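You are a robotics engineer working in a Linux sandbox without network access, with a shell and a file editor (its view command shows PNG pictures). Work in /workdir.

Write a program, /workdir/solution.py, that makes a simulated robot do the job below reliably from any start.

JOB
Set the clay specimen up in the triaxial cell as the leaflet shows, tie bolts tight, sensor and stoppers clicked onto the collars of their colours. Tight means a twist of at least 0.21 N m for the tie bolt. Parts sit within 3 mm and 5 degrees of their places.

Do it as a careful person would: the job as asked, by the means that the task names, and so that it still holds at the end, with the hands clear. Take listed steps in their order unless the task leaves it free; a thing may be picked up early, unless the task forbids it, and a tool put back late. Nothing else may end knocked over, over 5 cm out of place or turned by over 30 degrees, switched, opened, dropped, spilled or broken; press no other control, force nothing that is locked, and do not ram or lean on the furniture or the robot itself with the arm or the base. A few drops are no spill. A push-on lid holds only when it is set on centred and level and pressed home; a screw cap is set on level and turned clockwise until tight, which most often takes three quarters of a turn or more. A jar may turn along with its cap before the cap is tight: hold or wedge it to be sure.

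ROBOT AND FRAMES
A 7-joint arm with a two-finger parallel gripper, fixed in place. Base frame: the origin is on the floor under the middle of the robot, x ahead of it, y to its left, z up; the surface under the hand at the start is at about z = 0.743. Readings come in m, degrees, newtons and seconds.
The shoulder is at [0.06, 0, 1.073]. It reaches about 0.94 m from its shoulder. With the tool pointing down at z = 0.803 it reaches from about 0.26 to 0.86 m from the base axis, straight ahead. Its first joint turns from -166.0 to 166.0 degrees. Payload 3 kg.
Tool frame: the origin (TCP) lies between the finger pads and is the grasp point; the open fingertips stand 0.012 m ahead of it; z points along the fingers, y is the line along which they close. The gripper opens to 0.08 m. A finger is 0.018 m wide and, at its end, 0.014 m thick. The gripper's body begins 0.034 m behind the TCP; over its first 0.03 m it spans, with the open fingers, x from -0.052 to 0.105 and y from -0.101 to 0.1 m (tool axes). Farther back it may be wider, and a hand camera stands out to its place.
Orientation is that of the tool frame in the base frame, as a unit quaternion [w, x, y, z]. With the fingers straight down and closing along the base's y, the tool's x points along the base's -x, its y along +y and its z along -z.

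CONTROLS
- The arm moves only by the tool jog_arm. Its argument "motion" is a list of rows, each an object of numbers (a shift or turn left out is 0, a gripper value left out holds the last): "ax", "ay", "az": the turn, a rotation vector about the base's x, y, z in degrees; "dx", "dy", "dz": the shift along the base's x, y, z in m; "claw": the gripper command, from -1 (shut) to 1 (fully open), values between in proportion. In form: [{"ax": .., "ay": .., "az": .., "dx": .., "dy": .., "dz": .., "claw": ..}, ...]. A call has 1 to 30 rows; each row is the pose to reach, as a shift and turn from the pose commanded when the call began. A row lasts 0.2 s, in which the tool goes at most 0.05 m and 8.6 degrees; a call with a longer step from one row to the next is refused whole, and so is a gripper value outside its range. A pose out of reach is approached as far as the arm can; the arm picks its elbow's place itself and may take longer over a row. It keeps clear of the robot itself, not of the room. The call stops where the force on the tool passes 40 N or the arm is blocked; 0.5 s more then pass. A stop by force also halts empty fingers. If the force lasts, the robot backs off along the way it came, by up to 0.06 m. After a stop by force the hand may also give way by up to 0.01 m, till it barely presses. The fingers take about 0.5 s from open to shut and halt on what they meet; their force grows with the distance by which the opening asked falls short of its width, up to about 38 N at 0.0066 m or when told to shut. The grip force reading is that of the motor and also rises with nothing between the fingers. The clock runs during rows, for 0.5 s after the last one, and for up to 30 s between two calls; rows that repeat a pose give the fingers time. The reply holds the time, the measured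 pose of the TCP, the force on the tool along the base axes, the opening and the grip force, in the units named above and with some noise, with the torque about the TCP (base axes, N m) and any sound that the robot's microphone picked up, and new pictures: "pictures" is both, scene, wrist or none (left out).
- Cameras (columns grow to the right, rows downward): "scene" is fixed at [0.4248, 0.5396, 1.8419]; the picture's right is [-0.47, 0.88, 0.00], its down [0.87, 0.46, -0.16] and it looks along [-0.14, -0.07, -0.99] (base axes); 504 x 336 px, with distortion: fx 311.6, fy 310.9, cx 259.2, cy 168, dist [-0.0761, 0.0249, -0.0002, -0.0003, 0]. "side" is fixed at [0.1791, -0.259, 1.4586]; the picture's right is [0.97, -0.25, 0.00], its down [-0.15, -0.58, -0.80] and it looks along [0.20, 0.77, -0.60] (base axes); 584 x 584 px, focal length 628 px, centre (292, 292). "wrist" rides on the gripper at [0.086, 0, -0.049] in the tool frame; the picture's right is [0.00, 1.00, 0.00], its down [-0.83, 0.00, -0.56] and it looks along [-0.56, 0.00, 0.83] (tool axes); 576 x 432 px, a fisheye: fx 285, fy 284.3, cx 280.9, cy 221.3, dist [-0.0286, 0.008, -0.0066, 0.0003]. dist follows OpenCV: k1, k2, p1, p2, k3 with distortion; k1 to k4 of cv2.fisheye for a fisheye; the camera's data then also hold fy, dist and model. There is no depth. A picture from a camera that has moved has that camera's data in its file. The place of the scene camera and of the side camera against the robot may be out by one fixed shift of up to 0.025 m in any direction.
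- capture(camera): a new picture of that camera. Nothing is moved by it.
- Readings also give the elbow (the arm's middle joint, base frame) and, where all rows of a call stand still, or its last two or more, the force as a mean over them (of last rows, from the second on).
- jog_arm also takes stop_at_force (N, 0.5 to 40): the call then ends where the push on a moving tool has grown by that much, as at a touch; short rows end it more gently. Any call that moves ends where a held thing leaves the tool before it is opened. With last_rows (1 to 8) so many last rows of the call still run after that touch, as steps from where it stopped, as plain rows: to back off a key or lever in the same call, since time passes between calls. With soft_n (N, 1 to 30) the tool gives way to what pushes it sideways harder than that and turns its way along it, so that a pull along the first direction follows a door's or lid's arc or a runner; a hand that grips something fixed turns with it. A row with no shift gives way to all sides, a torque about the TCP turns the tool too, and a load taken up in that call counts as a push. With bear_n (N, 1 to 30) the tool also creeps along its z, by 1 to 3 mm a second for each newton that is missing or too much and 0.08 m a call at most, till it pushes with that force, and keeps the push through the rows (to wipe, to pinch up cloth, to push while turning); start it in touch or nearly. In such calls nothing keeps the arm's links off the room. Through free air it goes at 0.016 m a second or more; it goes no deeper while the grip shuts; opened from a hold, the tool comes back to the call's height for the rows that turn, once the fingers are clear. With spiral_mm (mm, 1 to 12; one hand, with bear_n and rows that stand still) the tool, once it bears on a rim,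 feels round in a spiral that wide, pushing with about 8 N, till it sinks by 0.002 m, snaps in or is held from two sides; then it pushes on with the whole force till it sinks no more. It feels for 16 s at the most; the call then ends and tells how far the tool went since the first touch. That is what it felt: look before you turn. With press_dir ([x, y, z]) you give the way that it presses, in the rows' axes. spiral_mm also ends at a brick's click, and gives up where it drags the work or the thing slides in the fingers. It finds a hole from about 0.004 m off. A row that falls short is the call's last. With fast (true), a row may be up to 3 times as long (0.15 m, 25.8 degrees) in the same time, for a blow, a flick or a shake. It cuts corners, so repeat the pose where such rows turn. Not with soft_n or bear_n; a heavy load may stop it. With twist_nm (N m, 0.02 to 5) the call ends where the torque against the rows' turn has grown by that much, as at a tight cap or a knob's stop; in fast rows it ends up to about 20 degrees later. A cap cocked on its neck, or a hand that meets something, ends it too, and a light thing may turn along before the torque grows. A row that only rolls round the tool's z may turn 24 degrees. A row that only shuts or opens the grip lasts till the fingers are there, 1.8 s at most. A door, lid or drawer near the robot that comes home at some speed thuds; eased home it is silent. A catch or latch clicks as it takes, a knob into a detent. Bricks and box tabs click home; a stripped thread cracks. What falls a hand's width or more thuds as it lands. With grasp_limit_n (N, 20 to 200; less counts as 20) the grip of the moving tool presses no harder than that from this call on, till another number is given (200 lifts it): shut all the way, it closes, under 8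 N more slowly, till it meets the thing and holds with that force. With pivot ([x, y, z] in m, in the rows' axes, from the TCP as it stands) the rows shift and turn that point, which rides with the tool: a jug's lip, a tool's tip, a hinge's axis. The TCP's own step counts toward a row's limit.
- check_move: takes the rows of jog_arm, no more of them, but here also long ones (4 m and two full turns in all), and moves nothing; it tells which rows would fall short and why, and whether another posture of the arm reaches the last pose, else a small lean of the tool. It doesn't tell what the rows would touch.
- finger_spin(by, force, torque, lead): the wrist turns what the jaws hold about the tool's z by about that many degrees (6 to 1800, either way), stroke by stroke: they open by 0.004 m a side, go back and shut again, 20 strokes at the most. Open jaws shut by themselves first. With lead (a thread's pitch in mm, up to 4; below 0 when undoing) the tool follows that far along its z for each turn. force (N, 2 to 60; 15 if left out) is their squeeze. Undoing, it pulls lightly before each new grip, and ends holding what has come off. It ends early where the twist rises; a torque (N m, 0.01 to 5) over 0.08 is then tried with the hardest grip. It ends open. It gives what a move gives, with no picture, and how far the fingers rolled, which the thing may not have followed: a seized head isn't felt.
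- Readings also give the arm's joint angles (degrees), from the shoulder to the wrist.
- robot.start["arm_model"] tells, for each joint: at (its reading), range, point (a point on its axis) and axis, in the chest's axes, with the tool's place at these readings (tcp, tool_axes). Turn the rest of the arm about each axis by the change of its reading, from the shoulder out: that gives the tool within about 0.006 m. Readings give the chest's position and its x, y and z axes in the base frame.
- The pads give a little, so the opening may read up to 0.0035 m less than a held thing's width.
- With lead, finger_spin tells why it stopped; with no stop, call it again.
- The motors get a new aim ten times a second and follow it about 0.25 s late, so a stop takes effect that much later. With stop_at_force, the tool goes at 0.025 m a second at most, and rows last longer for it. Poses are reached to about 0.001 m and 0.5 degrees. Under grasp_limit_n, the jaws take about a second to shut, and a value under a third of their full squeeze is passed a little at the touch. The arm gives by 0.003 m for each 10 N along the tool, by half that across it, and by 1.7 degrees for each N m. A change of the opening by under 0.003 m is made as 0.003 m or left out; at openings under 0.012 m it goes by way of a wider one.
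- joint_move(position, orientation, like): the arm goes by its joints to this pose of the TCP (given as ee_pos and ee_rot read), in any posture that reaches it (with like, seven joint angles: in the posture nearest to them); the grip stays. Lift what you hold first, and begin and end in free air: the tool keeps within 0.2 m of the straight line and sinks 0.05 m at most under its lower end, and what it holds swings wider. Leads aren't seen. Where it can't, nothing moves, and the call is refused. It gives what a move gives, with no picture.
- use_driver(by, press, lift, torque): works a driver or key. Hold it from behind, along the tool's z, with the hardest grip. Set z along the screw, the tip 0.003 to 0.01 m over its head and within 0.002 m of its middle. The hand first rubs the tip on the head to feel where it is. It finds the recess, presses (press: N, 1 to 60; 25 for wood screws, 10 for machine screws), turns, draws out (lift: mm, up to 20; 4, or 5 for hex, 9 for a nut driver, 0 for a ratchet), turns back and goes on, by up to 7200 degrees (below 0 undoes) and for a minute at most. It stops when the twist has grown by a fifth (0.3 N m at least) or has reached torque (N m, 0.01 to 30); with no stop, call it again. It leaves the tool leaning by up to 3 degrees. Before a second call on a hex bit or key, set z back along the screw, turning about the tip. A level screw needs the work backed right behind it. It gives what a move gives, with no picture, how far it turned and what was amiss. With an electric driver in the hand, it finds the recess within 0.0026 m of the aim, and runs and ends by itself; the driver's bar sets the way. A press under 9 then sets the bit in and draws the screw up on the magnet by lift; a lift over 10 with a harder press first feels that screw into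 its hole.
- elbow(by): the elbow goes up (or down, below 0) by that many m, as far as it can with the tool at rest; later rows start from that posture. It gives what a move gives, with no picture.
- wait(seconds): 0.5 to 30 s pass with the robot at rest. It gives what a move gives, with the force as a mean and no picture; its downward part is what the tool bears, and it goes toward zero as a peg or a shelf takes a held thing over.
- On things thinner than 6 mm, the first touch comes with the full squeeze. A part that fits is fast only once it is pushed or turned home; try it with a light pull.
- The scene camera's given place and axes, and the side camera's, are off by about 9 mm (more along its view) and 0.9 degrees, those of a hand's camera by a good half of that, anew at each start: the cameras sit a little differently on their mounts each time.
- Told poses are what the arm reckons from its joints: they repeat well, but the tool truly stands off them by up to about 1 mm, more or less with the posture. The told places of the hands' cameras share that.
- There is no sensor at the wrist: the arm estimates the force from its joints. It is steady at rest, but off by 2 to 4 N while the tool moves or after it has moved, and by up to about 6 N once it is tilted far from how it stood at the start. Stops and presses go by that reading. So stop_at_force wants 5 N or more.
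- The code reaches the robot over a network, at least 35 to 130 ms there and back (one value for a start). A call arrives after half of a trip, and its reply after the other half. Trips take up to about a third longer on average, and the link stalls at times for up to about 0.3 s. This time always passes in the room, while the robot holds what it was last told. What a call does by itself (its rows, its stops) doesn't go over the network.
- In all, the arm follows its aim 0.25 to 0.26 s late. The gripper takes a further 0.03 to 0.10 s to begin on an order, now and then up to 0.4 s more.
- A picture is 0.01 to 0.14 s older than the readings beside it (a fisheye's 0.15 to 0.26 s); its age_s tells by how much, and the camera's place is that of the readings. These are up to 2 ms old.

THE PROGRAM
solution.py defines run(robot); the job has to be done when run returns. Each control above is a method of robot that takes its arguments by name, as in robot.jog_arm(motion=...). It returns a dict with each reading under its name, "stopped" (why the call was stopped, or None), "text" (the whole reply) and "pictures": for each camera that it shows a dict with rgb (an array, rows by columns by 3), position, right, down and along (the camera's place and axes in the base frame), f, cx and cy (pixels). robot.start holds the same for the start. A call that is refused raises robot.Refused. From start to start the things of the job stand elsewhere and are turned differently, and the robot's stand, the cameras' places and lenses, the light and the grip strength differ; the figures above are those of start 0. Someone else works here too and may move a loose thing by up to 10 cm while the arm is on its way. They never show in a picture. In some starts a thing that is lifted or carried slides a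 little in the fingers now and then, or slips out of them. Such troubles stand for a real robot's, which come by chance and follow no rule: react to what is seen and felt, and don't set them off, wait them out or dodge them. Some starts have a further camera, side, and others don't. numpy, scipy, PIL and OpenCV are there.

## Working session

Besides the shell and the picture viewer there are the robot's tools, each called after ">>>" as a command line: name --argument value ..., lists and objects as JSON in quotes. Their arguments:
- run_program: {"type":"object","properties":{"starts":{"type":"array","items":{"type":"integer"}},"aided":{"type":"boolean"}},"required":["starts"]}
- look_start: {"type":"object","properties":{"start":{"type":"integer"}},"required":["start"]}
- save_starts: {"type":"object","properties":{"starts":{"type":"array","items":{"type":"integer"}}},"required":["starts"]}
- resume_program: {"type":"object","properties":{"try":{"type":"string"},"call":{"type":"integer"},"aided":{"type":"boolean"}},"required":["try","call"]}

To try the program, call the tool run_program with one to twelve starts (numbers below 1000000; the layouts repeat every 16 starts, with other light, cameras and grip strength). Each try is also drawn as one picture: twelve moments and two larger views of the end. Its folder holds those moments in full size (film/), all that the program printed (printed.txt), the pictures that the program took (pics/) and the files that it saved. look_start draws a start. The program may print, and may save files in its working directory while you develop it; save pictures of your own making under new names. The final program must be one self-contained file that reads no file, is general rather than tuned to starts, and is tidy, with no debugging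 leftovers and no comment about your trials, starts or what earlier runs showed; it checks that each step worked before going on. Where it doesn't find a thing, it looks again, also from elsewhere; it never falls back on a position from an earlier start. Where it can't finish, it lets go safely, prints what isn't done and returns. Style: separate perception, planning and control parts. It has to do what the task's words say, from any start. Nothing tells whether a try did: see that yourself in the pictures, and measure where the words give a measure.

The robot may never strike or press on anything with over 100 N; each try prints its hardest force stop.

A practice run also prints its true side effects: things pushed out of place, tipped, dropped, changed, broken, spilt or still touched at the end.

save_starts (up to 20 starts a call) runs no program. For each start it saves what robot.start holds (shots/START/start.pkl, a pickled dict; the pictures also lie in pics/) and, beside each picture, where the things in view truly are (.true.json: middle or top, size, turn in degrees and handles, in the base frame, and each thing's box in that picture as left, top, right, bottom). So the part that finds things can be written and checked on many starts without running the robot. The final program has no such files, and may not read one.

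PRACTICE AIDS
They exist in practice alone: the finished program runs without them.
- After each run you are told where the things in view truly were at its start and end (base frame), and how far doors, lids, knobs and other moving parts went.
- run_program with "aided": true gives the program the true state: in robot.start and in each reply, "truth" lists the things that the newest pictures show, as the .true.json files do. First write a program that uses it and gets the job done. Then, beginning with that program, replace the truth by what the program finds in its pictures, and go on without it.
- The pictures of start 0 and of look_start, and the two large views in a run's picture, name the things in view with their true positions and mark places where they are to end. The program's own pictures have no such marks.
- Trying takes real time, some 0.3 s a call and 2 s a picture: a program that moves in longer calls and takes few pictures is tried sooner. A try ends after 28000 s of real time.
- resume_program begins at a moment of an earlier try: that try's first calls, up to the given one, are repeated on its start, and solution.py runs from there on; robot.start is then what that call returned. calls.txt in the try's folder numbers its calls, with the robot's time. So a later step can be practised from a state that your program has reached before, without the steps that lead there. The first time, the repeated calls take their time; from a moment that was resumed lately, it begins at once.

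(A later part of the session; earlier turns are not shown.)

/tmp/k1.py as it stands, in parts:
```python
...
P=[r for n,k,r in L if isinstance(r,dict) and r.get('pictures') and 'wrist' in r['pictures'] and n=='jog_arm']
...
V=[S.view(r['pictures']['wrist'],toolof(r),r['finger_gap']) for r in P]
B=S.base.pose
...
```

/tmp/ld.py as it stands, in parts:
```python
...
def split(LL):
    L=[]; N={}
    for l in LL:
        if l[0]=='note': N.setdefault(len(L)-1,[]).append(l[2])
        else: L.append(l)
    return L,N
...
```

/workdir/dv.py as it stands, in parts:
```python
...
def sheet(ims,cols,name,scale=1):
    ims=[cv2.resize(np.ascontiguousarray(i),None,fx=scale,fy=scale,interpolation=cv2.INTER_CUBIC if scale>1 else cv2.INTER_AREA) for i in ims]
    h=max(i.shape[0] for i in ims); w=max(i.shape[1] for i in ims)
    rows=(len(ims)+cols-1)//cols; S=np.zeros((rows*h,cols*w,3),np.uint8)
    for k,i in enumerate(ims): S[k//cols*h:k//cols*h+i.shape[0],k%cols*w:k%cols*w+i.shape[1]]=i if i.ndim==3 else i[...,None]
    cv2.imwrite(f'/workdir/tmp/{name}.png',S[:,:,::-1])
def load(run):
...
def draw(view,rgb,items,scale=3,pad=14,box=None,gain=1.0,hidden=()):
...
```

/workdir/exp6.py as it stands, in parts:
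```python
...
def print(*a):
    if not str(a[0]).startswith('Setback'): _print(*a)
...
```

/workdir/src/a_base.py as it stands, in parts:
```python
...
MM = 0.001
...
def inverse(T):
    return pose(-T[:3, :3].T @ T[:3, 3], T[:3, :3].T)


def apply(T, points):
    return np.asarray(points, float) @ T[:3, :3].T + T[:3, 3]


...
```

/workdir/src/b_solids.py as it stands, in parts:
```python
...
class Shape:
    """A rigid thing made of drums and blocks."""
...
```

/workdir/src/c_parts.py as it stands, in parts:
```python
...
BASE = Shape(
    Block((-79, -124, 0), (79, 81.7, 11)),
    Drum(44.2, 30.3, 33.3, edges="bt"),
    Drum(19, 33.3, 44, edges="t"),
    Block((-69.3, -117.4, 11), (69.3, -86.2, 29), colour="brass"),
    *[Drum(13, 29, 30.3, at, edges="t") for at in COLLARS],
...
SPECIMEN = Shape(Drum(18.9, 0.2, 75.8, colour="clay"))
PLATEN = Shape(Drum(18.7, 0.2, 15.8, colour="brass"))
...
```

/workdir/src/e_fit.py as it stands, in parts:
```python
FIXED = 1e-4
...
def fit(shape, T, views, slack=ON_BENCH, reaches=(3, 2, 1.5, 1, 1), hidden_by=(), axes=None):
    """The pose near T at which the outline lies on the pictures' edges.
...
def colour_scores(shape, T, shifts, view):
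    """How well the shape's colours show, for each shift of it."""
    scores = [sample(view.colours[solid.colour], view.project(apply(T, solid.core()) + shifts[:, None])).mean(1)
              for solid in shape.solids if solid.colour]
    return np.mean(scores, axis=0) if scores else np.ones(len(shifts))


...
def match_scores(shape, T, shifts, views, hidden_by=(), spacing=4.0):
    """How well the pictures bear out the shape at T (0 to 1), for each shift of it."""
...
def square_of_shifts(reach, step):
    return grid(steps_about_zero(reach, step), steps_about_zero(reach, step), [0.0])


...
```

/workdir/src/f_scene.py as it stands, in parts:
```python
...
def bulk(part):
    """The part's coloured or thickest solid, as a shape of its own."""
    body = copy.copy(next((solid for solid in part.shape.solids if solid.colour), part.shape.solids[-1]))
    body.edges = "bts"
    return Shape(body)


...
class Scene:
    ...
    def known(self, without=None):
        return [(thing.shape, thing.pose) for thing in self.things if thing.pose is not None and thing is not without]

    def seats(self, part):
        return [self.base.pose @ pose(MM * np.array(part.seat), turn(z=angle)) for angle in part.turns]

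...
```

```bash
cd /workdir && cat > /tmp/k2.py <<'E'
exec(open('/tmp/k1.py').read().split("t=P[-1]")[0])
def register(v):
    T=fit(BASE,B,[v],(2,2,2,FIXED,FIXED,FIXED),hidden_by=S.known(S.base))
    v.pose=B@inverse(T)@v.pose
    print('reg',(apply(inverse(B),T[:3,3])/MM).round(1))
for v in V: register(v)
shifts=square_of_shifts(9*MM,0.5*MM)
for idx in ([1,2,3],[1,3],[0,1,3],[0,2],[0,1,2,3],[0,1,2,3,4],[2,4]):
    vs=[V[i] for i in idx]; print(idx)
    for th in S.kinds['stack'][1::2]:
        oth=S.known(th); seat=S.seats(th)[0]
        for edges in ('bts','s'):
            sh=bulk(th); sh.solids[0].edges=edges; sh=Shape(sh.solids[0])
            sc=match_scores(sh,seat,shifts,vs,oth,spacing=1.5)
            near=np.linalg.norm(shifts,axis=1)<2.3*MM
            print('   ',th.name,edges,(B[:3,:3].T@shifts[sc.argmax()]/MM).round(1),sc.max().round(2),sc[near].max().round(2), [float(colour_scores(sh,seat,np.zeros((1,3)),v)[0].round(2)) for v in vs])
ims=[dv.draw(v,r['pictures']['wrist']['rgb'],[(PLATEN,S.seats(S.parts[3])[0]),(SPECIMEN,S.seats(S.parts[1])[0])],scale=5,hidden=S.known()) for v,r in zip(V,P)]
dv.sheet(ims,5,'a')
E
python3 /tmp/k2.py; sed -n 1,205p src/b_solids.py
```

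```text
reg [-0.6 -0.7  0. ]
reg [-2.3 -0.3  0.5]
reg [0.5 1.3 0.1]
reg [-0.8 -0.2  1.7]
reg [0.  0.2 0.7]
[1, 2, 3]
    clay specimen bts [ 1.5 -0.6 -0. ] 0.47 0.47 [0.10999999940395355, 0.14000000059604645, 0.3199999928474426]
    clay specimen s [ 1.5 -0.6 -0. ] 0.47 0.47 [0.10999999940395355, 0.14000000059604645, 0.3199999928474426]
    top platen bts [ 5.1  2.3 -0. ] 0.24 0.1 [0.07999999821186066, 0.14000000059604645, 0.25]
    top platen s [ 5.2  1.6 -0. ] 0.27 0.04 [0.07999999821186066, 0.14000000059604645, 0.25]
[1, 3]
    clay specimen bts [ 1.5 -0.6 -0. ] 0.49 0.49 [0.10999999940395355, 0.3199999928474426]
    clay specimen s [ 1.5 -0.6 -0. ] 0.49 0.49 [0.10999999940395355, 0.3199999928474426]
    top platen bts [ 5.2  1.6 -0. ] 0.29 0.16 [0.07999999821186066, 0.25]
    top platen s [ 5.2  0.9 -0. ] 0.27 0.06 [0.07999999821186066, 0.25]
[0, 1, 3]
    clay specimen bts [ 1.   0.5 -0. ] 0.63 0.63 [0.5400000214576721, 0.10999999940395355, 0.3199999928474426]
    clay specimen s [ 1.   0.5 -0. ] 0.63 0.63 [0.5400000214576721, 0.10999999940395355, 0.3199999928474426]
    top platen bts [ 5.2  1.6 -0. ] 0.37 0.24 [0.3100000023841858, 0.07999999821186066, 0.25]
    top platen s [ 5.6  1.3 -0. ] 0.37 0.17 [0.3100000023841858, 0.07999999821186066, 0.25]
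[0, 2]
    clay specimen bts [ 1.   0.5 -0. ] 0.65 0.65 [0.5400000214576721, 0.14000000059604645]
    clay specimen s [ 1.   0.5 -0. ] 0.65 0.65 [0.5400000214576721, 0.14000000059604645]
    top platen bts [ 5.1  2.3 -0. ] 0.32 0.18 [0.3100000023841858, 0.14000000059604645]
    top platen s [ 5.2  1.6 -0. ] 0.41 0.2 [0.3100000023841858, 0.14000000059604645]
[0, 1, 2, 3]
    clay specimen bts [ 1.   0.5 -0. ] 0.57 0.57 [0.5400000214576721, 0.10999999940395355, 0.14000000059604645, 0.3199999928474426]
    clay specimen s [ 1.   0.5 -0. ] 0.57 0.57 [0.5400000214576721, 0.10999999940395355, 0.14000000059604645, 0.3199999928474426]
    top platen bts [ 5.1  2.3 -0. ] 0.3 0.16 [0.3100000023841858, 0.07999999821186066, 0.14000000059604645, 0.25]
    top platen s [ 5.2  1.6 -0. ] 0.34 0.09 [0.3100000023841858, 0.07999999821186066, 0.14000000059604645, 0.25]
[0, 1, 2, 3, 4]
    clay specimen bts [ 1.   0.5 -0. ] 0.57 0.57 [0.5400000214576721, 0.10999999940395355, 0.14000000059604645, 0.3199999928474426, 0.5299999713897705]
    clay specimen s [ 1.4  0.1 -0. ] 0.6 0.6 [0.5400000214576721, 0.10999999940395355, 0.14000000059604645, 0.3199999928474426, 0.5299999713897705]
    top platen bts [ 5.1  2.3 -0. ] 0.3 0.16 [0.3100000023841858, 0.07999999821186066, 0.14000000059604645, 0.25, 0.0]
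    top platen s [ 5.2  1.6 -0. ] 0.34 0.09 [0.3100000023841858, 0.07999999821186066, 0.14000000059604645, 0.25, 0.0]
[2, 4]
    clay specimen bts [ 1.2 -1.  -0. ] 0.43 0.43 [0.14000000059604645, 0.5299999713897705]
    clay specimen s [ 1.2 -1.  -0. ] 0.54 0.54 [0.14000000059604645, 0.5299999713897705]
    top platen bts [ 4.8  5.1 -0. ] 0.19 0.05 [0.14000000059604645, 0.0]
    top platen s [ 4.9  1.2 -0. ] 0.27 0.06 [0.14000000059604645, 0.0]
# ======================================================================================
# Shapes
# ======================================================================================

class Drum:
    """An upright cylinder or tube in a part's own frame, given in millimetres."""

    def __init__(self, radius, bottom, top, at=(0, 0), bore=0.0, colour=None, edges="bts"):
        self.radius, self.bottom, self.top, self.bore = radius * MM, bottom * MM, top * MM, bore * MM
        self.at = np.array(at, float) * MM
        self.colour = colour
        self.edges = edges  # which edges show: b(ottom), t(op), s(ides), i(nner top)

    def ring(self, radius, z, spacing):
        a = np.linspace(0, 2 * np.pi, max(8, int(2 * np.pi * radius / spacing)), endpoint=False)
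        c, s = np.cos(a), np.sin(a)
        return np.c_[self.at[0] + radius * c, self.at[1] + radius * s, z + 0 * a], np.c_[-s, c, 0 * a]

    def outline(self, eye, spacing):
        """Runs of edge points with their tangents, as seen from the eye."""
        rings = {"b": (self.radius, self.bottom), "t": (self.radius, self.top), "i": (self.bore, self.top)}
        runs = [self.ring(*rings[edge], spacing) for edge in self.edges if edge in rings]
        toward = eye[:2] - self.at
        if "s" in self.edges and np.linalg.norm(toward) > 1.05 * self.radius:
            half = np.arccos(self.radius / np.linalg.norm(toward))
            for a in np.arctan2(toward[1], toward[0]) + np.array([-half, half]):
                foot = self.at + self.radius * np.array([np.cos(a), np.sin(a)])
                runs.append(line_run(np.r_[foot, self.bottom], np.r_[foot, self.top], spacing))
        return runs

    def hides(self, points, eye, grow):
        ray, offset = eye - points, points[:, :2] - self.at
        a = (ray[:, :2] ** 2).sum(1) + 1e-14
        b = (ray[:, :2] * offset).sum(1)
        square = b * b - a * ((offset ** 2).sum(1) - (self.radius + grow) ** 2)
        root = np.sqrt(np.maximum(square, 0))
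        ends = (np.array([[self.bottom - grow], [self.top + grow]]) - points[:, 2]) / (ray[:, 2] + 1e-12)
        enter = np.maximum(np.maximum((-b - root) / a, ends.min(0)), 0)
        leave = np.minimum(np.minimum((-b + root) / a, ends.max(0)), 1)
        return (square > 0) & (enter < leave)

    def gap_to(self, points):
        r = np.linalg.norm(points[:, :2] - self.at, axis=1)
        across = np.maximum(r - self.radius, self.bore - r if self.bore else -1)
        along = np.maximum(points[:, 2] - self.top, self.bottom - points[:, 2])
        return outside_distance(np.c_[across, along])

    def skin(self, spacing):
        """Points on the surface."""
        count = max(1, int(np.ceil((self.top - self.bottom) / spacing)))
        rings = [(self.radius, z) for z in np.linspace(self.bottom, self.top, count + 1)]
        rings += itertools.product(np.arange(self.radius - spacing, self.bore, -spacing), (self.bottom, self.top))
        return np.vstack([self.ring(r, z, spacing)[0] for r, z in rings])

    def core(self):
        """Points well inside, which show the solid's colour from any side."""
        r = (self.radius + self.bore) / 2
        heights = self.bottom + np.array([0.3, 0.7]) * (self.top - self.bottom)
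        return np.vstack([self.ring(r, z, 1.0)[0] for z in heights])


class Sphere(Drum):
    """A polished ball that rests on its frame's origin."""

    def __init__(self, radius):
        super().__init__(radius, 0, 2 * radius, colour="glint")

    def core(self):
        """Points near the top, where the lamps are mirrored."""
        return self.ring(0.25 * self.radius, 1.45 * self.radius, 1.0)[0]

    def outline(self, eye, spacing):
        points, tangents = self.ring(self.radius, 0.0, spacing)
        R = aligning(UP, eye - self.radius * UP)
        return [(points @ R.T + self.radius * UP, tangents @ R.T)]

    def hides(self, points, eye, grow):
        ray, offset = unit(eye - points), self.radius * UP - points
        nearest = np.maximum((ray * offset).sum(1), 0)[:, None] * ray
        return np.linalg.norm(offset - nearest, axis=1) < 0.98 * self.radius + grow


class Block:
    """A box in a part's own frame, given in millimetres."""

    def __init__(self, low, high, colour=None, edges="t"):
        self.low, self.high = np.array(low, float) * MM, np.array(high, float) * MM
        self.colour = colour
        self.edges = edges  # which edges show: b(ottom), t(op)

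    def outline(self, eye, spacing):
        (x0, y0, z0), (x1, y1, z1) = self.low, self.high
        runs = []
        for edge in self.edges:
            z = z1 if edge == "t" else z0
            corners = np.array([[x0, y0, z], [x1, y0, z], [x1, y1, z], [x0, y1, z]])
            runs += [line_run(corners[i - 1], corners[i], spacing) for i in range(4)]
        return runs

    def hides(self, points, eye, grow):
        ends = (np.array([[self.low - grow], [self.high + grow]]) - points) / (eye - points + 1e-12)
        return np.maximum(ends.min(0).max(1), 0) < np.minimum(ends.max(0).min(1), 1)

    def gap_to(self, points):
        return outside_distance(np.maximum(points - self.high, self.low - points))

    def skin(self, spacing):
        counts = np.ceil((self.high - self.low) / spacing).astype(int) + 1
        points = grid(*map(np.linspace, self.low, self.high, counts))
        return points[self.gap_to(points) > -1e-9]

    def core(self):
        return self.low + grid([0.1, 0.3, 0.7, 0.9], [0.25, 0.75], [0.9]) * (self.high - self.low)


class Easel(Block):
    """A box whose front leans back, so that its top edge stands at y = back."""

    def __init__(self, low, high, back):
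        super().__init__(low, high)
        self.back = back * MM
        self.front = unit(np.array([0, self.low[2] - self.high[2], self.back - self.low[1]]))

    def outline(self, eye, spacing):
        (x0, y0, z0), (x1, _, z1) = self.low, self.high
        corners = np.array([[x0, y0, z0], [x1, y0, z0], [x1, self.back, z1], [x0, self.back, z1]])
        return [line_run(corners[i - 1], corners[i], spacing) for i in range(4)]

    def hides(self, points, eye, grow):
        before, eye_before = (points - self.low) @ self.front, (eye - self.low) @ self.front
        through = points + (before / (before - eye_before + 1e-12))[:, None] * (eye - points)
        return (before * np.sign(eye_before) < -MM) & (super().gap_to(through) < grow)

    def gap_to(self, points):
        return np.maximum(super().gap_to(points), (points - self.low) @ self.front)


class Lines:
    """Straight edges without a body: each path is a list of corners in millimetres."""

    colour = None

    def __init__(self, *paths):
        self.paths = [np.array(path, float) * MM for path in paths]

    def outline(self, eye, spacing):
        return [line_run(a, b, spacing) for path in self.paths for a, b in zip(path, path[1:])]

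    def hides(self, points, eye, grow):
        return np.zeros(len(points), bool)


def grid(*axes):
    return np.stack(np.meshgrid(*axes, indexing="ij"), -1).reshape(-1, len(axes))


def line_run(start, end, spacing):
    count = max(1, int(np.linalg.norm(end - start) / spacing))
    shares = (np.arange(count)[:, None] + 0.5) / count
    return start + shares * (end - start), np.tile(unit(end - start), (count, 1))


def outside_distance(excess):
    return np.linalg.norm(np.maximum(excess, 0), axis=1) + np.minimum(excess.max(1), 0)


class Shape:
    """A rigid thing made of drums and blocks."""

    def __init__(self, *solids, fused=(), clear=False):
        self.solids = solids + tuple(fused)
        self.fused = fused  # solids cast in one piece, with no edges between their tops
        self.clear = clear  # what lies behind it shows through

    def outline(self, eye, spacing):
        """The edge points that the eye sees, and their tangents."""
        runs = [run for solid in self.solids for run in solid.outline(eye, spacing)]
        points, tangents = (np.vstack(column) for column in zip(*runs))
        seen = self.clear | ~self.hides(points, eye, -0.1 * MM)
        for solid in self.fused:
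            seen &= (solid.gap_to(points - 0.2 * MM * UP) > -0.1 * MM) | (solid.gap_to(points) > 0.1 * MM)
        return points[seen], tangents[seen]

    def hides(self, points, eye, grow):
        return np.any([solid.hides(points, eye, grow) for solid in self.solids], axis=0)

    def gap_to(self, points):
        return np.min([solid.gap_to(points) for solid in self.solids], axis=0)

    def skin(self, spacing):
        return np.vstack([solid.skin(spacing) for solid in self.solids])

    def points(self):
        return self.skin(10 * MM)

    def middle(self):
        return (self.points.min(0) + self.points.max(0)) / 2

    def radius(self):
        return np.linalg.norm(self.points - self.middle, axis=1).max()
```

View /workdir/tmp/a.png

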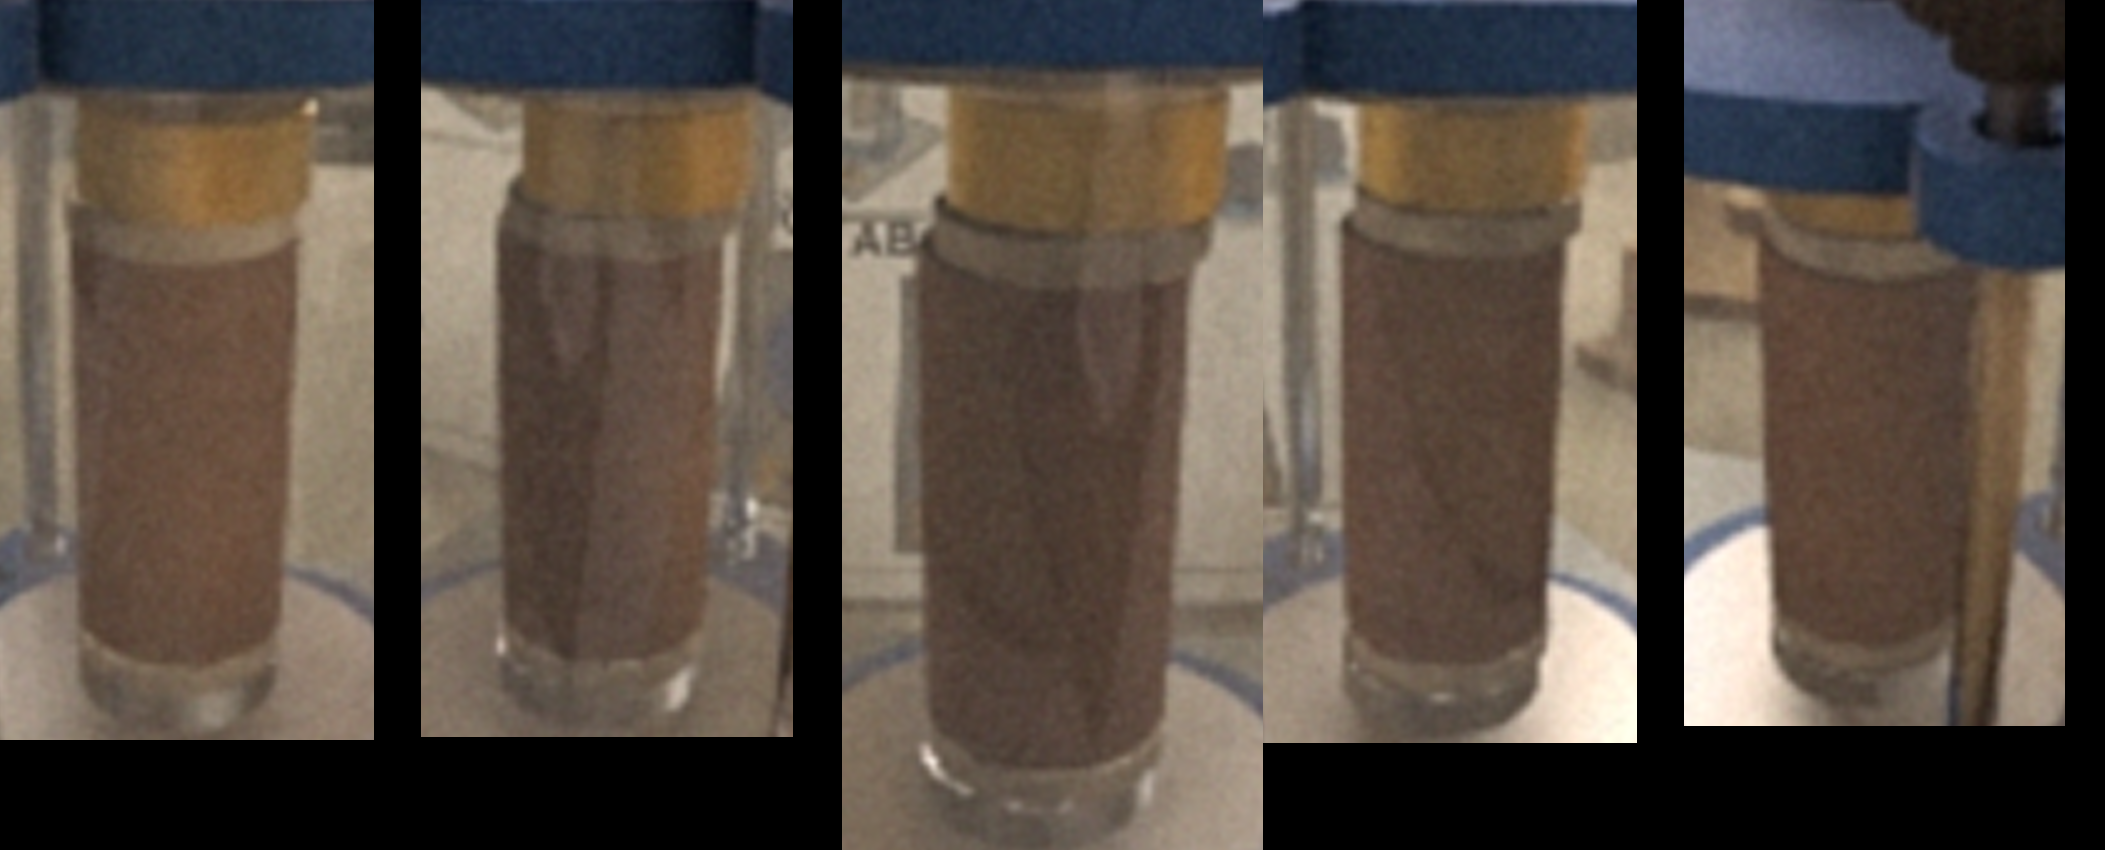

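```bash
cd /workdir && cat /tmp/j4.py | head -40; timeout 500 python3 /tmp/j4.py | tail -40; grep -n "def next_pick" -B2 -A40 src/g_plan.py; grep -n "def screwing" -A22 src/g_plan.py; grep -n "def nesting" -A50 src/g_plan.py
```

```text
import pickle,glob,sys,numpy as np,os
def series(f):
    R=[r for r in pickle.load(open(f,'rb')) if r[2]!='note']; S={}; o=None
    for n,t,step,X in R:
        for name,c,yaw,tilt in X:
            if name=='cell base': o=np.array(c)+.0212*np.array([-np.sin(np.radians(yaw)),np.cos(np.radians(yaw)),0]); S.setdefault('b',[]).append((n,t,step,np.round(np.r_[np.array(c)*1000,yaw]).astype(int)))
        if o is None: continue
        for name,c,yaw,tilt in X:
            d=(np.array(c)-o)*1000
            for k,z in (('d0',25),('s',66),('d1',107),('p',118)):
                if name in 'porous disc,clay specimen,top platen' and np.hypot(*d[:2])<15 and abs(d[2]-z)<1.6: S.setdefault(k,[]).append((n,t,step,np.round(np.r_[np.array(c)*1000,yaw]).astype(int)))
    return S
if __name__=='__main__':
  own={'d0':'lower','s':'specimen','d1':'upper','p':'platen'}
  for f in sorted(glob.glob('/tmp/J/*')):
    S=series(f)
    for k,s in S.items():
        if k=='b': continue
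        s=[x for x in s if own[k] not in x[2]]
        if len(s)<5: continue
        A=np.array([x[3] for x in s])
        if np.ptp(A[:,:2],axis=0).max()>=2:
            ch=[(b[0],b[2][4:22],b[3]-s[0][3]) for a,b in zip(s,s[1:]) if (a[3]!=b[3])[:2].any()]
            print(os.path.basename(f),k,len(ch),' | '.join('%d %s %d,%d y%d'%(n,st,*v[[0,1,3]]) for n,st,v in ch[:7]))
020_start1 s 4 190 the top platen in 1,0 y0 | 191 the top platen in 0,0 y0 | 372 ten tie bolt 2 to  0,-1 y0 | 415 ten tie bolt 3 to  0,-2 y-1
020_start1 d1 4 190 the top platen in 0,1 y0 | 191 the top platen in 0,0 y0 | 380 ten tie bolt 3 to  0,-1 y0 | 415 ten tie bolt 3 to  -1,-2 y0
020_start1 p 2 384 ten tie bolt 3 to  0,-1 y0 | 415 ten tie bolt 3 to  0,-2 y0
020_start6 d0 1 333 the cell wall in 11,-2 y-2
020_start6 s 1 333 the cell wall in 7,-3 y-3
020_start6 d1 2 179 the top platen in 0,-1 y0 | 333 the cell wall in -2,1 y1
020_start6 p 1 333 the cell wall in 6,1 y1
021_start2 p 1 187 the cell wall in 2,1 y4
021_start5 d0 7 106 the clay specimen  0,1 y0 | 290 the tie bolt 1 in -1,1 y0 | 429 ten tie bolt 1 to  0,1 y0 | 441 ten tie bolt 2 to  -1,1 y0 | 449 ten tie bolt 2 to  -2,1 y0 | 458 ten tie bolt 3 to  -1,1 y0 | 525 the steel ball in -2,1 y0
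022_start11 s 8 189 the top platen in 0,1 y0 | 295 the tie bolt 1 in 0,0 y1 | 335 the tie bolt 2 in 0,1 y0 | 378 the tie bolt 3 in 0,-1 y0 | 418 ten tie bolt 2 to  0,0 y0 | 448 ten tie bolt 3 to  0,-1 y0 | 467 ten tie bolt 2 to  0,0 y0
022_start11 d1 12 189 the top platen in 0,1 y0 | 190 the top platen in 0,0 y0 | 335 the tie bolt 2 in 0,1 y0 | 378 the tie bolt 3 in 0,-1 y0 | 394 ten tie bolt 1 to  -1,-1 y0 | 429 ten tie bolt 2 to  -1,0 y0 | 448 ten tie bolt 3 to  -1,-1 y0
022_start11 p 7 378 the tie bolt 3 in -1,-1 y-1 | 455 ten tie bolt 1 to  -1,-2 y-1 | 463 ten tie bolt 2 to  -1,-1 y-1 | 610 the steel ball in -1,-2 y0 | 611 the steel ball in -1,-1 y0 | 821 the blue stopper i -1,-2 y0 | 1321 the pressure senso 0,-2 y0
022_start13 d0 4 330 the tie bolt 1 in 1,-1 y1 | 372 the tie bolt 2 in 2,0 y1 | 420 the tie bolt 2 in 1,0 y1 | 507 ten tie bolt 3 to  1,-1 y1
022_start13 s 3 330 the tie bolt 1 in 3,-4 y-2 | 335 the tie bolt 1 in 3,-3 y-2 | 507 ten tie bolt 3 to  3,-4 y-2
022_start13 d1 8 199 the top platen in 1,0 y0 | 330 the tie bolt 1 in 2,-4 y-2 | 335 the tie bolt 1 in 2,-3 y-1 | 372 the tie bolt 2 in 3,-3 y-2 | 459 the tie bolt 3 in 2,-3 y-2 | 475 ten tie bolt 1 to  3,-3 y-2 | 495 ten tie bolt 2 to  3,-4 y-2
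022_start13 p 5 297 the tie bolt 1 in 0,1 y0 | 330 the tie bolt 1 in 1,-3 y0 | 420 the tie bolt 2 in 1,-2 y-1 | 459 the tie bolt 3 in 1,-3 y-1 | 511 ten tie bolt 3 to  1,-4 y0
022_start6 s 3 169 the upper porous d 1,0 y0 | 447 ten tie bolt 2 to  2,0 y0 | 454 ten tie bolt 3 to  1,0 y0
024_start35 p 6 144 the upper porous d 0,1 y-1 | 182 the cell wall in 0,0 y138 | 367 ten tie bolt 1 to  1,0 y138 | 383 ten tie bolt 2 to  0,0 y138 | 390 ten tie bolt 3 to  0,-1 y138 | 394 ten tie bolt 3 to  1,-1 y138
024_start36 d0 3 262 the tie bolt 1 in -1,-1 y-1 | 446 ten tie bolt 2 to  -2,-1 y0 | 454 ten tie bolt 3 to  -2,-2 y0
024_start36 p 2 262 the tie bolt 1 in 2,1 y0 | 446 ten tie bolt 2 to  1,1 y0
030_start73 s 2 385 the tie bolt 3 in 0,-1 y0 | 667 the pressure senso 0,-2 y0
418-        return next(((part, *plan) for part, plan in plans if plan), None)
419-
420:    def next_pick(self, part):
421-        """What to take at a part's turn, as (part, stance, grasp): itself or one that has to make room; or None."""
422-        part = ([part] + self.scene.on_top_of(part))[-1]
423-        loose = sorted((other for other in self.scene.parts if other.carrier is None and other is not part),
424-                       key=lambda other: distance(other.pose, part.pose))
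425-        if plan := self.taking(part):
426-            return self.first_movable(filter(self.will_be_hemmed_in, loose)) or (part, *plan)
427-        if pick := self.first_movable(other for other in loose if self.hems_in(other, part, plain_grasps)):
428-            return pick
429-        if plan := self.taking_aside(part, slight_grasps):
430-            return part, *plan
431-        return self.first_movable(other for other in loose[:3] if self.hems_in(other, part, slight_grasps))
432-
433-    def free_spots(self, part):
434-        """Spots on the bench, the roomiest and handiest first."""
435-        scene = self.scene
436-        low, high = scene.worktop()
437-        spots = apply(scene.base.pose, grid(np.arange(low[0], high[0], 0.02), np.arange(low[1], high[1], 0.02), [0]))
438-        off_cell = np.linalg.norm(spots - scene.base.pose[:3, 3], axis=1) - 0.12
439-        room = np.minimum(scene.gaps(spots + 8 * MM * UP), off_cell)
440-        costs = (0.4 / np.maximum(room - part.shape.radius / 2, MM) + 2 * scene.brink(spots)
441-                 + np.abs(np.linalg.norm((spots - self.arm.shoulder)[:, :2], axis=1) - 0.55) / 0.1
442-                 + np.linalg.norm(spots - part.last_seen[:3, 3], axis=1) / 0.3)
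443-        chosen = []
444-        for spot in spots[np.argsort(costs + [self.whim() for _ in costs])]:
445-            if all(np.linalg.norm(spot - other) > 0.05 for other in chosen):
446-                chosen.append(spot)
447-        return chosen[:10]
448-
449-    def cost_of_place(self, part, place):
450-        """How awkward a part will be to take from there; infinite if it hems in one that comes before it."""
451-        scene = self.scene
452-        with scene.supposing({part: place}):
453-            with scene.at_turn_of(part):
454-                plan = self.taking_for_seat(part)
455-            sooner = [other for other in scene.before(part)
456-                      if not other.seated and flat_distance(other.pose, place) < 0.45]
457-            return plan[0].cost if plan and (part.length < 60 or all(map(self.taking, sooner))) else np.inf
458-
459-    def nesting(self, part, grip):
460-        """A stance and a place in the holder for the held part, or None."""
398:    def screwing(self, bolt):
399-        """A stance for turning a tie bolt. The hand leans a little only where it does not reach otherwise."""
400-        for pitch in (0, 2, 4, 6, 9):
401-            for stance, _ in self.takings(bolt, [Grasp(yaw, pitch, bolt.hold) for yaw in range(0, 360, 15)], 0.0):
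402-                return stance
403-        raise Failure(f"the hand has no room at the {bolt.name}")
404-
405-    # ---- making room
406-
407-    def will_be_hemmed_in(self, part):
408-        """Whether the growing cell will leave the hand no room at the part."""
409-        with self.scene.at_turn_of(part):
410-            return flat_distance(part.pose, self.scene.base.pose) < 0.2 and not self.taking(part)
411-
412-    def hems_in(self, other, part, grasps):
413-        with self.scene.supposing({other: raised(other.pose, -1.0)}):
414-            return bool(self.taking_aside(part, grasps))
415-
416-    def first_movable(self, parts):
417-        plans = ((part, self.taking_aside(part, plain_grasps)) for part in parts)
418-        return next(((part, *plan) for part, plan in plans if plan), None)
419-
420-    def next_pick(self, part):
459:    def nesting(self, part, grip):
460-        """A stance and a place in the holder for the held part, or None."""
461-        places = [nest @ pose(rotation=turn(z=yaw)) for nest in self.scene.nests(part) for yaw in part.turns]
462-        return next(self.settings(part, grip, places, self.scene.lift(part, self.scene.holder)), None)
463-
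464-    def is_free(self, part, place):
465-        """Whether a part would rest there clear of all else, with its foot well on the bench."""
466-        return (self.scene.gaps(apply(place, part.shape.points)).min() > 10 * MM
467-                and self.scene.brink(place[:3, 3]) < 1.3)
468-
469-    def parking(self, part, grip):
470-        """A stance and a free place on the bench for the held part, or None. It is stood up if it can be."""
471-        plans = []
472-        for lying, spot in itertools.product((False, True)[part.shape is BOLT:], self.free_spots(part)):
473-            places = [shifted(rest, spot) for rest in parked_poses(part, grip, lying)]
474-            settings = self.settings(part, grip, [place for place in places if self.is_free(part, place)], LOW_LIFT)
475-            plans += [(stance.cost + self.cost_of_place(part, place), stance, place)
476-                      for stance, place in itertools.islice(settings, 12 if lying else 1)]
477-            if any(np.isfinite(plan[0]) for plan in plans):
478-                break
479-        return min(plans, key=lambda plan: plan[0])[1:] if plans else None
480-
481-
482-def parked_poses(part, grip, lying):
483-    """The poses over a place in which a held part may be let go. One held upside down or on edge tips the last bit."""
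484-    if not lying:
485-        return [pose(rotation=turn(z=yaw)) for yaw in range(0, 360, 30)]
486-    rest = rests(part, True)[0] @ pose(rotation=turn(z=-heading(grip[2])))
487-    tip = 21 * (grip[2, 2] > 0.55) if part.rolls else 35
488-    rest = turned_about(rest, apply(rest, bulk(part).middle), turn(y=tip))
489-    return [pose(rotation=turn(z=yaw)) @ rest for yaw in range(0, 360, 20)]
490-
491-
492-def plain_grasps(part):
493-    """The grasps for moving a part: from above if it lies, or else as nearly along its axis as can be."""
494-    T, sides = part.pose, (1, -1) if part.rim else (0,)
495-    if not is_lying(T):
496-        yaws = (tilt(T) > 8) * heading(T[:3, 2]) + np.arange(0, 360, 15)
497-        on_its_cap = tilt(T) > 90  # then it is taken aslant, to be laid down
498-        pitches, most = ((20, 30, 40, -48, -52), 180) if on_its_cap else (PITCHES, 45)
499-        return by_slant([Grasp(yaw, pitch, part.hold, side)
500-                         for yaw, pitch, side in itertools.product(yaws, pitches, sides)], T, most)
501-    yaw, holds = heading(T[:3, 2]), [waist[0] for waist in part.waists] + [part.hold]
502-    grasps = [Grasp(yaw + angle, pitch, hold, side, cost=abs(pitch) / 10 + holds.index(hold))
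503-              for angle, pitch, hold, side in itertools.product((0, 180), PITCHES, holds, sides)]
504-    return grasps + [Grasp(yaw + angle, pitch, part.length / 2, by_ends=True, cost=abs(pitch) / 10 + 1)
505-                     for angle, pitch in itertools.product((90, 270), PITCHES) if part.rolls and part.length < 60]
506-
507-
508-def by_slant(grasps, T, most):
509-    slants = [grasp.slant(T) for grasp in grasps]
```

```bash
cd /workdir && cat r.sh; cat runs/037_start99/printed.txt | head; grep -n -i "stopped\|force" runs/037_start99/calls.txt | head -5; python3 - <<'E'
import dv,numpy as np
L=dv.load('/workdir/runs/037_start99')
n=0; idx=None
for i,(name,kw,r) in enumerate(L):
    if isinstance(r,dict) and r.get('stopped') and 'stop_at_force' not in kw and name=='jog_arm': print(i,r['stopped']); idx=idx or i
for i,(name,kw,r) in enumerate(L[idx-45:idx+40],idx-45):
    if name=='note':
        if r[0] in('grip','watch'): continue
        print(i,r[0],r[1],None if r[2] is None else (r[2][:3,3]*1000).round(), '' if r[0]=='step' else [x for x in r[3] if not hasattr(x,'shape') or x.size<4])
    else: print(i,name,(np.array(r['ee_pos'])*1000).round(),r['finger_gap'],r['stopped'])
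E
```

```text
#!/bin/bash
# r.sh RUN:start from to [filters]
r=$1; a=$2; b=$3; shift 3
python3 /workdir/rep.py $r "$@" | awk -v a=$a -v b=$b '$1>=a && $1<=b' | grep -v 'watch.* 0\.[3-9]' | sed -e 's/ c[0-9]* / /; s/Grasp(//; s/, side=0//; s/, by_ends=False)//; s/porous //; s/  */ /g; s/\[ /[/g; s/\([0-9]\)\.\([] ]\)/\1\2/g' | cut -c1-${W:-160}
Setback while trying to set the blue stopper in: the arm was stopped: stopped in row 2: the force on the tool passed its limit at 52 N (the readings are from after the stop); the commanded pose is now the measured one.
Setback while trying to check the cell: the blue stopper slipped out of the fingers.
The cell is set up.
real 1656 cpu 191
1108 stopped in row 2: the force on the tool passed its limit at 52 N (the readings are from after the stop); the commanded pose is now the measured one
1063 jog_arm [420. 289. 913.] 0.0801 None
1068 pick blue stopper None ['Grasp(yaw=54.1257539132137, pitch=0, hold=27, side=0, by_ends=False, shift=(0, 0, 0), roll=0.0, skew=0.0, cost=0.0)']
1069 jog_arm [420. 289. 913.] 0.0339 None
1070 joint_move [450. 335. 809.] 0.0339 None
1071 jog_arm [450. 335. 809.] 0.0339 None
1072 confirm blue stopper [466. 357. 756.] [0.7097263734707292]
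1077 jog_arm [450. 335. 760.] 0.0339 None
1078 jog_arm [450. 335. 759.] 0.0339 None
1079 confirm blue stopper [465. 357. 756.] [0.7231161375600685]
1082 jog_arm [450. 335. 759.] 0.0339 None
1083 jog_arm [450. 335. 759.] 0.0206 None
1084 gap blue stopper None [0.0206, 40.6]
1085 jog_arm [450. 335. 759.] 0.0206 None
1086 in hand blue stopper [466. 358. 756.] [-1.0]
1087 jog_arm [450. 335. 774.] 0.0206 None
1088 jog_arm [450. 335. 774.] 0.0206 None
1092 in hand blue stopper [465. 357. 771.] [0.7098624500372556]
1093 set blue stopper None [None]
1094 park blue stopper None [array([0.472, 0.312, 0.756])]
1095 jog_arm [450. 335. 794.] 0.0206 None
1096 joint_move [493. 329. 785.] 0.0178 None
1097 jog_arm [493. 329. 785.] 0.0178 None
1101 in hand blue stopper [472. 312. 782.] [-0.04564268236959103]
1102 jog_arm [492. 330. 785.] 0.0178 None
1103 jog_arm [493. 330. 785.] 0.0178 None
1107 in hand blue stopper [472. 312. 781.] [0.06536844296772677]
1108 jog_arm [495. 330. 783.] 0.0178 stopped in row 2: the force on the tool passed its limit at 52 N (the readings are from after the stop); the commanded pose is now the measured one
1109 setback set the blue stopper in None ['the arm was stopped: stopped in row 2: the force on the tool passed its limit at 52 N (the readings are from after the stop); the commanded pose is now the measured one']
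1110 step check the cell None 
1111 park blue stopper None [array([0.472, 0.312, 0.756])]
1112 jog_arm [494. 330. 792.] 0.0185 None
1113 joint_move [494. 331. 793.] 0.0 the held thing left the tool; the commanded pose is now the measured one
1114 setback check the cell None ['the blue stopper slipped out of the fingers']
1115 step check the cell None 
1116 jog_arm [494. 331. 823.] 0.0 None
1117 jog_arm [494. 331. 822.] 0.0794 None
1118 joint_move [518. 305. 917.] 0.0794 None
1119 jog_arm [518. 305. 917.] 0.0794 None
1120 joint_move [476. 291. 917.] 0.0794 None
1121 jog_arm [476. 291. 917.] 0.0794 None
1122 joint_move [452. 319. 917.] 0.0794 None
1123 jog_arm [452. 319. 917.] 0.0794 None
1124 joint_move [464. 354. 917.] 0.0794 None
1125 jog_arm [464. 353. 917.] 0.0794 None
1126 likeliest blue stopper [468. 301. 756.] [0.6593283356365813]
1127 tumbled blue stopper None [[0.66, np.float64(0.11)], 23243]
1128 search blue stopper [468. 301. 756.] [0.6593283356365813, None]
1129 joint_move [ 366.  582. 1079.] 0.0794 None
1130 jog_arm [ 366.  581. 1079.] 0.0794 None
1131 joint_move [ 379.  572. 1079.] 0.0794 None
1132 jog_arm [ 379.  572. 1080.] 0.0794 None
1133 base cell base [378. 583. 746.] [0.8477580334038025]
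1134 seat steel ball [378. 583. 982.] [np.float64(0.5153069848288528), array([0., 0., 0.]), np.float64(0.0)]
1135 step set the blue stopper in None 
1136 joint_move [454. 432. 992.] 0.0794 None
1137 joint_move [459. 272. 912.] 0.0794 None
1138 jog_arm [459. 272. 912.] 0.0794 None
1144 pick blue stopper None ['Grasp(yaw=39.48602455113463, pitch=-48, hold=27, side=0, by_ends=False, shift=(0, 0, 0), roll=0.0, skew=0.0, cost=4.200000003355246)']
1145 jog_arm [459. 272. 912.] 0.0336 None
1146 joint_move [490. 306. 861.] 0.0336 None
1147 joint_move [491. 319. 812.] 0.0336 None
```

```bash
cd /workdir && cat inh.py | head -50; cat /tmp/ld.py; cat ed.py; nproc
```

```text
# in-hand error (tool frame, at the part's foot & middle) at the first 'down' of each setting
exec(open('/tmp/ld.py').read())
import collections
R=collections.defaultdict(list)
for a in sys.argv[1].split(','):
  for d in runs(int(a)):
    L,N=split(load(d)); last=None; seq=None
    for c in sorted(N):
        for n in N[c]:
            if n[0]=='set': seq=[]
            if n[0]=='park': seq=None
            if n[0]=='in hand': last=(c,n)
            if n[0]=='down' and seq is not None:
                if not seq:
                    cc,m=last; r=L[cc][2]
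                    if not r.get('truth'): continue
                    q=r['ee_rot']; Rt=Rotation.from_quat(q[1:]+q[:1]).as_matrix()
                    h=heading(np.cross(Rt[:,1],UP)); e=turn(z=-h)@terr(m[1],m[2],r['truth'])
                    R[next(k for k in MID if k in m[1])].append((d.split('start')[1],e,seq))
                seq.append(n[3][0][2])
for k,v in R.items():
    print(k,' | '.join('%s: %.1f %.1f %.1f n%d z%.1f'%(s,*e,len(q),q[-1]) for s,e,q in v))
exec(open('/workdir/replay.py').read())
src=open('/workdir/rec.py').read(); exec(src[src.index('def _dump'):])
def split(LL):
    L=[]; N={}
    for l in LL:
        if l[0]=='note': N.setdefault(len(L)-1,[]).append(l[2])
        else: L.append(l)
    return L,N
MID={'porous disc':3.15,'clay specimen':38,'top platen':8,'cell wall':65,'cell head':21,'tie bolt':88,'loading piston':44.5,'steel ball':8,'blue stopper':19,'red stopper':19,'pressure sensor':26}
def terr(name,T,truth):
    tn=next(k for k in MID if k in name); c=apply(T,[0,0,MID[tn]*MM]); xs=[x for x in truth if x['name']==tn]
    if not xs: return np.full(3,np.nan)
    x=min(xs,key=lambda x:np.linalg.norm(c-x['centre'])); tc=np.array(x['centre'])
    if tn=='cell head': tc=tc-0.0095*direction(x['yaw']+90)
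    return (c-tc)/MM
def session(d,step=-1):
    """job restored at a 'step' note, calls, notes"""
    LL=load(d if '/' in d else 'runs/'+d); L,N=split(LL); j=Job(Fake(LL,0)) if L[0][2].get('pictures') else None
    if j is None:
        LL[0][2]['pictures']=L[1][2]['pictures']; j=Job(Fake(LL,0))
    st=[(c,n) for c,ns in N.items() for n in ns if n[0]=='step']
    c,n=st[step] if step<0 else [x for x in st if x[0]<=step][-1]
    P=_restore(j,n[3][0]); return j,j.scene,P,L,N
def wrist_calls(L): return [c for c,l in enumerate(L) if c and isinstance(l[2],dict) and 'wrist' in (l[2].get('pictures') or {})]
def truepose(x):
    tn=x['name']; R=turn(z=x['yaw'])
    if 45<x['tilt']<135: R=turn(z=x['yaw']+180)@turn(y=90)
    c=np.array(x['centre'])
    if tn=='cell head': c=c-0.0095*direction(x['yaw']+90)
    return pose(c,R)@pose([0,0,-MID[tn]*MM])
def episodes(word,pat='*'):
    for f in sorted(glob.glob('/tmp/C/%s.pkl'%pat)):
        for e in pickle.load(open(f,'rb')):
            picks=[m for _,_,ms in e['calls'] for m in ms if m[0]=='pick']
            if picks and word in picks[0][1]:
                for _,r,_ in e['calls']:
                    for p in (r.get('pictures') or {}).values(): p['rgb']=cv2.imdecode(p['rgb'],1)
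                e['name']=picks[0][1]; yield e
_J=[]
def scene_of(e):
    if not _J: _J.append(session('016_start0',-1)[0] if 0 else Job(type('R',(),{'start':pickle.load(open('/workdir/shots/0/start.pkl','rb'))})()))
    P=_restore(_J[0],e['state']); return _J[0].scene,P
def true_of(name,near,truth):
    tn=next(k for k in MID if k in name); return min([x for x in truth if x['name']==tn],key=lambda x:np.linalg.norm(near-x['centre']),default=None)
def dropped(pat='*',word=''):
    import os
    for f in sorted(glob.glob('/tmp/D/%s.pkl'%pat)):
        e=pickle.load(open(f,'rb'))
        if not any(w in e['name'] for w in word.split(',')): continue
        S,P=scene_of(e); part=P[e['name']]
        if part.pose is not None or S.held or not e['calls'] or S.base.pose is None: continue
        calls=[r for r in e['calls'][:3] if 'wrist' in r['pictures']]
        for r in calls:
            for p in r['pictures'].values(): p['rgb']=cv2.imdecode(p['rgb'],1)
        views=[mkview(S,r) for r in calls]
        tn=next(k for k in MID if k in part.name)
        tr=[x for r in calls[::-1] for x in r.get('truth') or [] if x['name']==tn and not any(o is not part and tn in o.name and o.pose is not None and np.linalg.norm(terr(o.name,o.pose,[x]))<12 for o in S.parts)]
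        yield os.path.basename(f)[1:-4],S,part,views,true_of(part.name,e['T'][:3,3],tr)
import glob
def sub(f,old,new,n=1):
    f=glob.glob(f'/workdir/src/{f}*.py')[0]; s=open(f).read()
    assert s.count(old)>=1 and (n==0 or s.count(old)==n),(f,old,s.count(old))
    open(f,'w').write(s.replace(old,new))
def block(f,start,end,new):
    f=glob.glob(f'/workdir/src/{f}*.py')[0]; s=open(f).read()
    assert s.count(start)==1,(start,s.count(start))
    a=s.index(start); b=len(s) if end is None else s.index(end,a+1)
    open(f,'w').write(s[:a]+new+s[b:])
2
```

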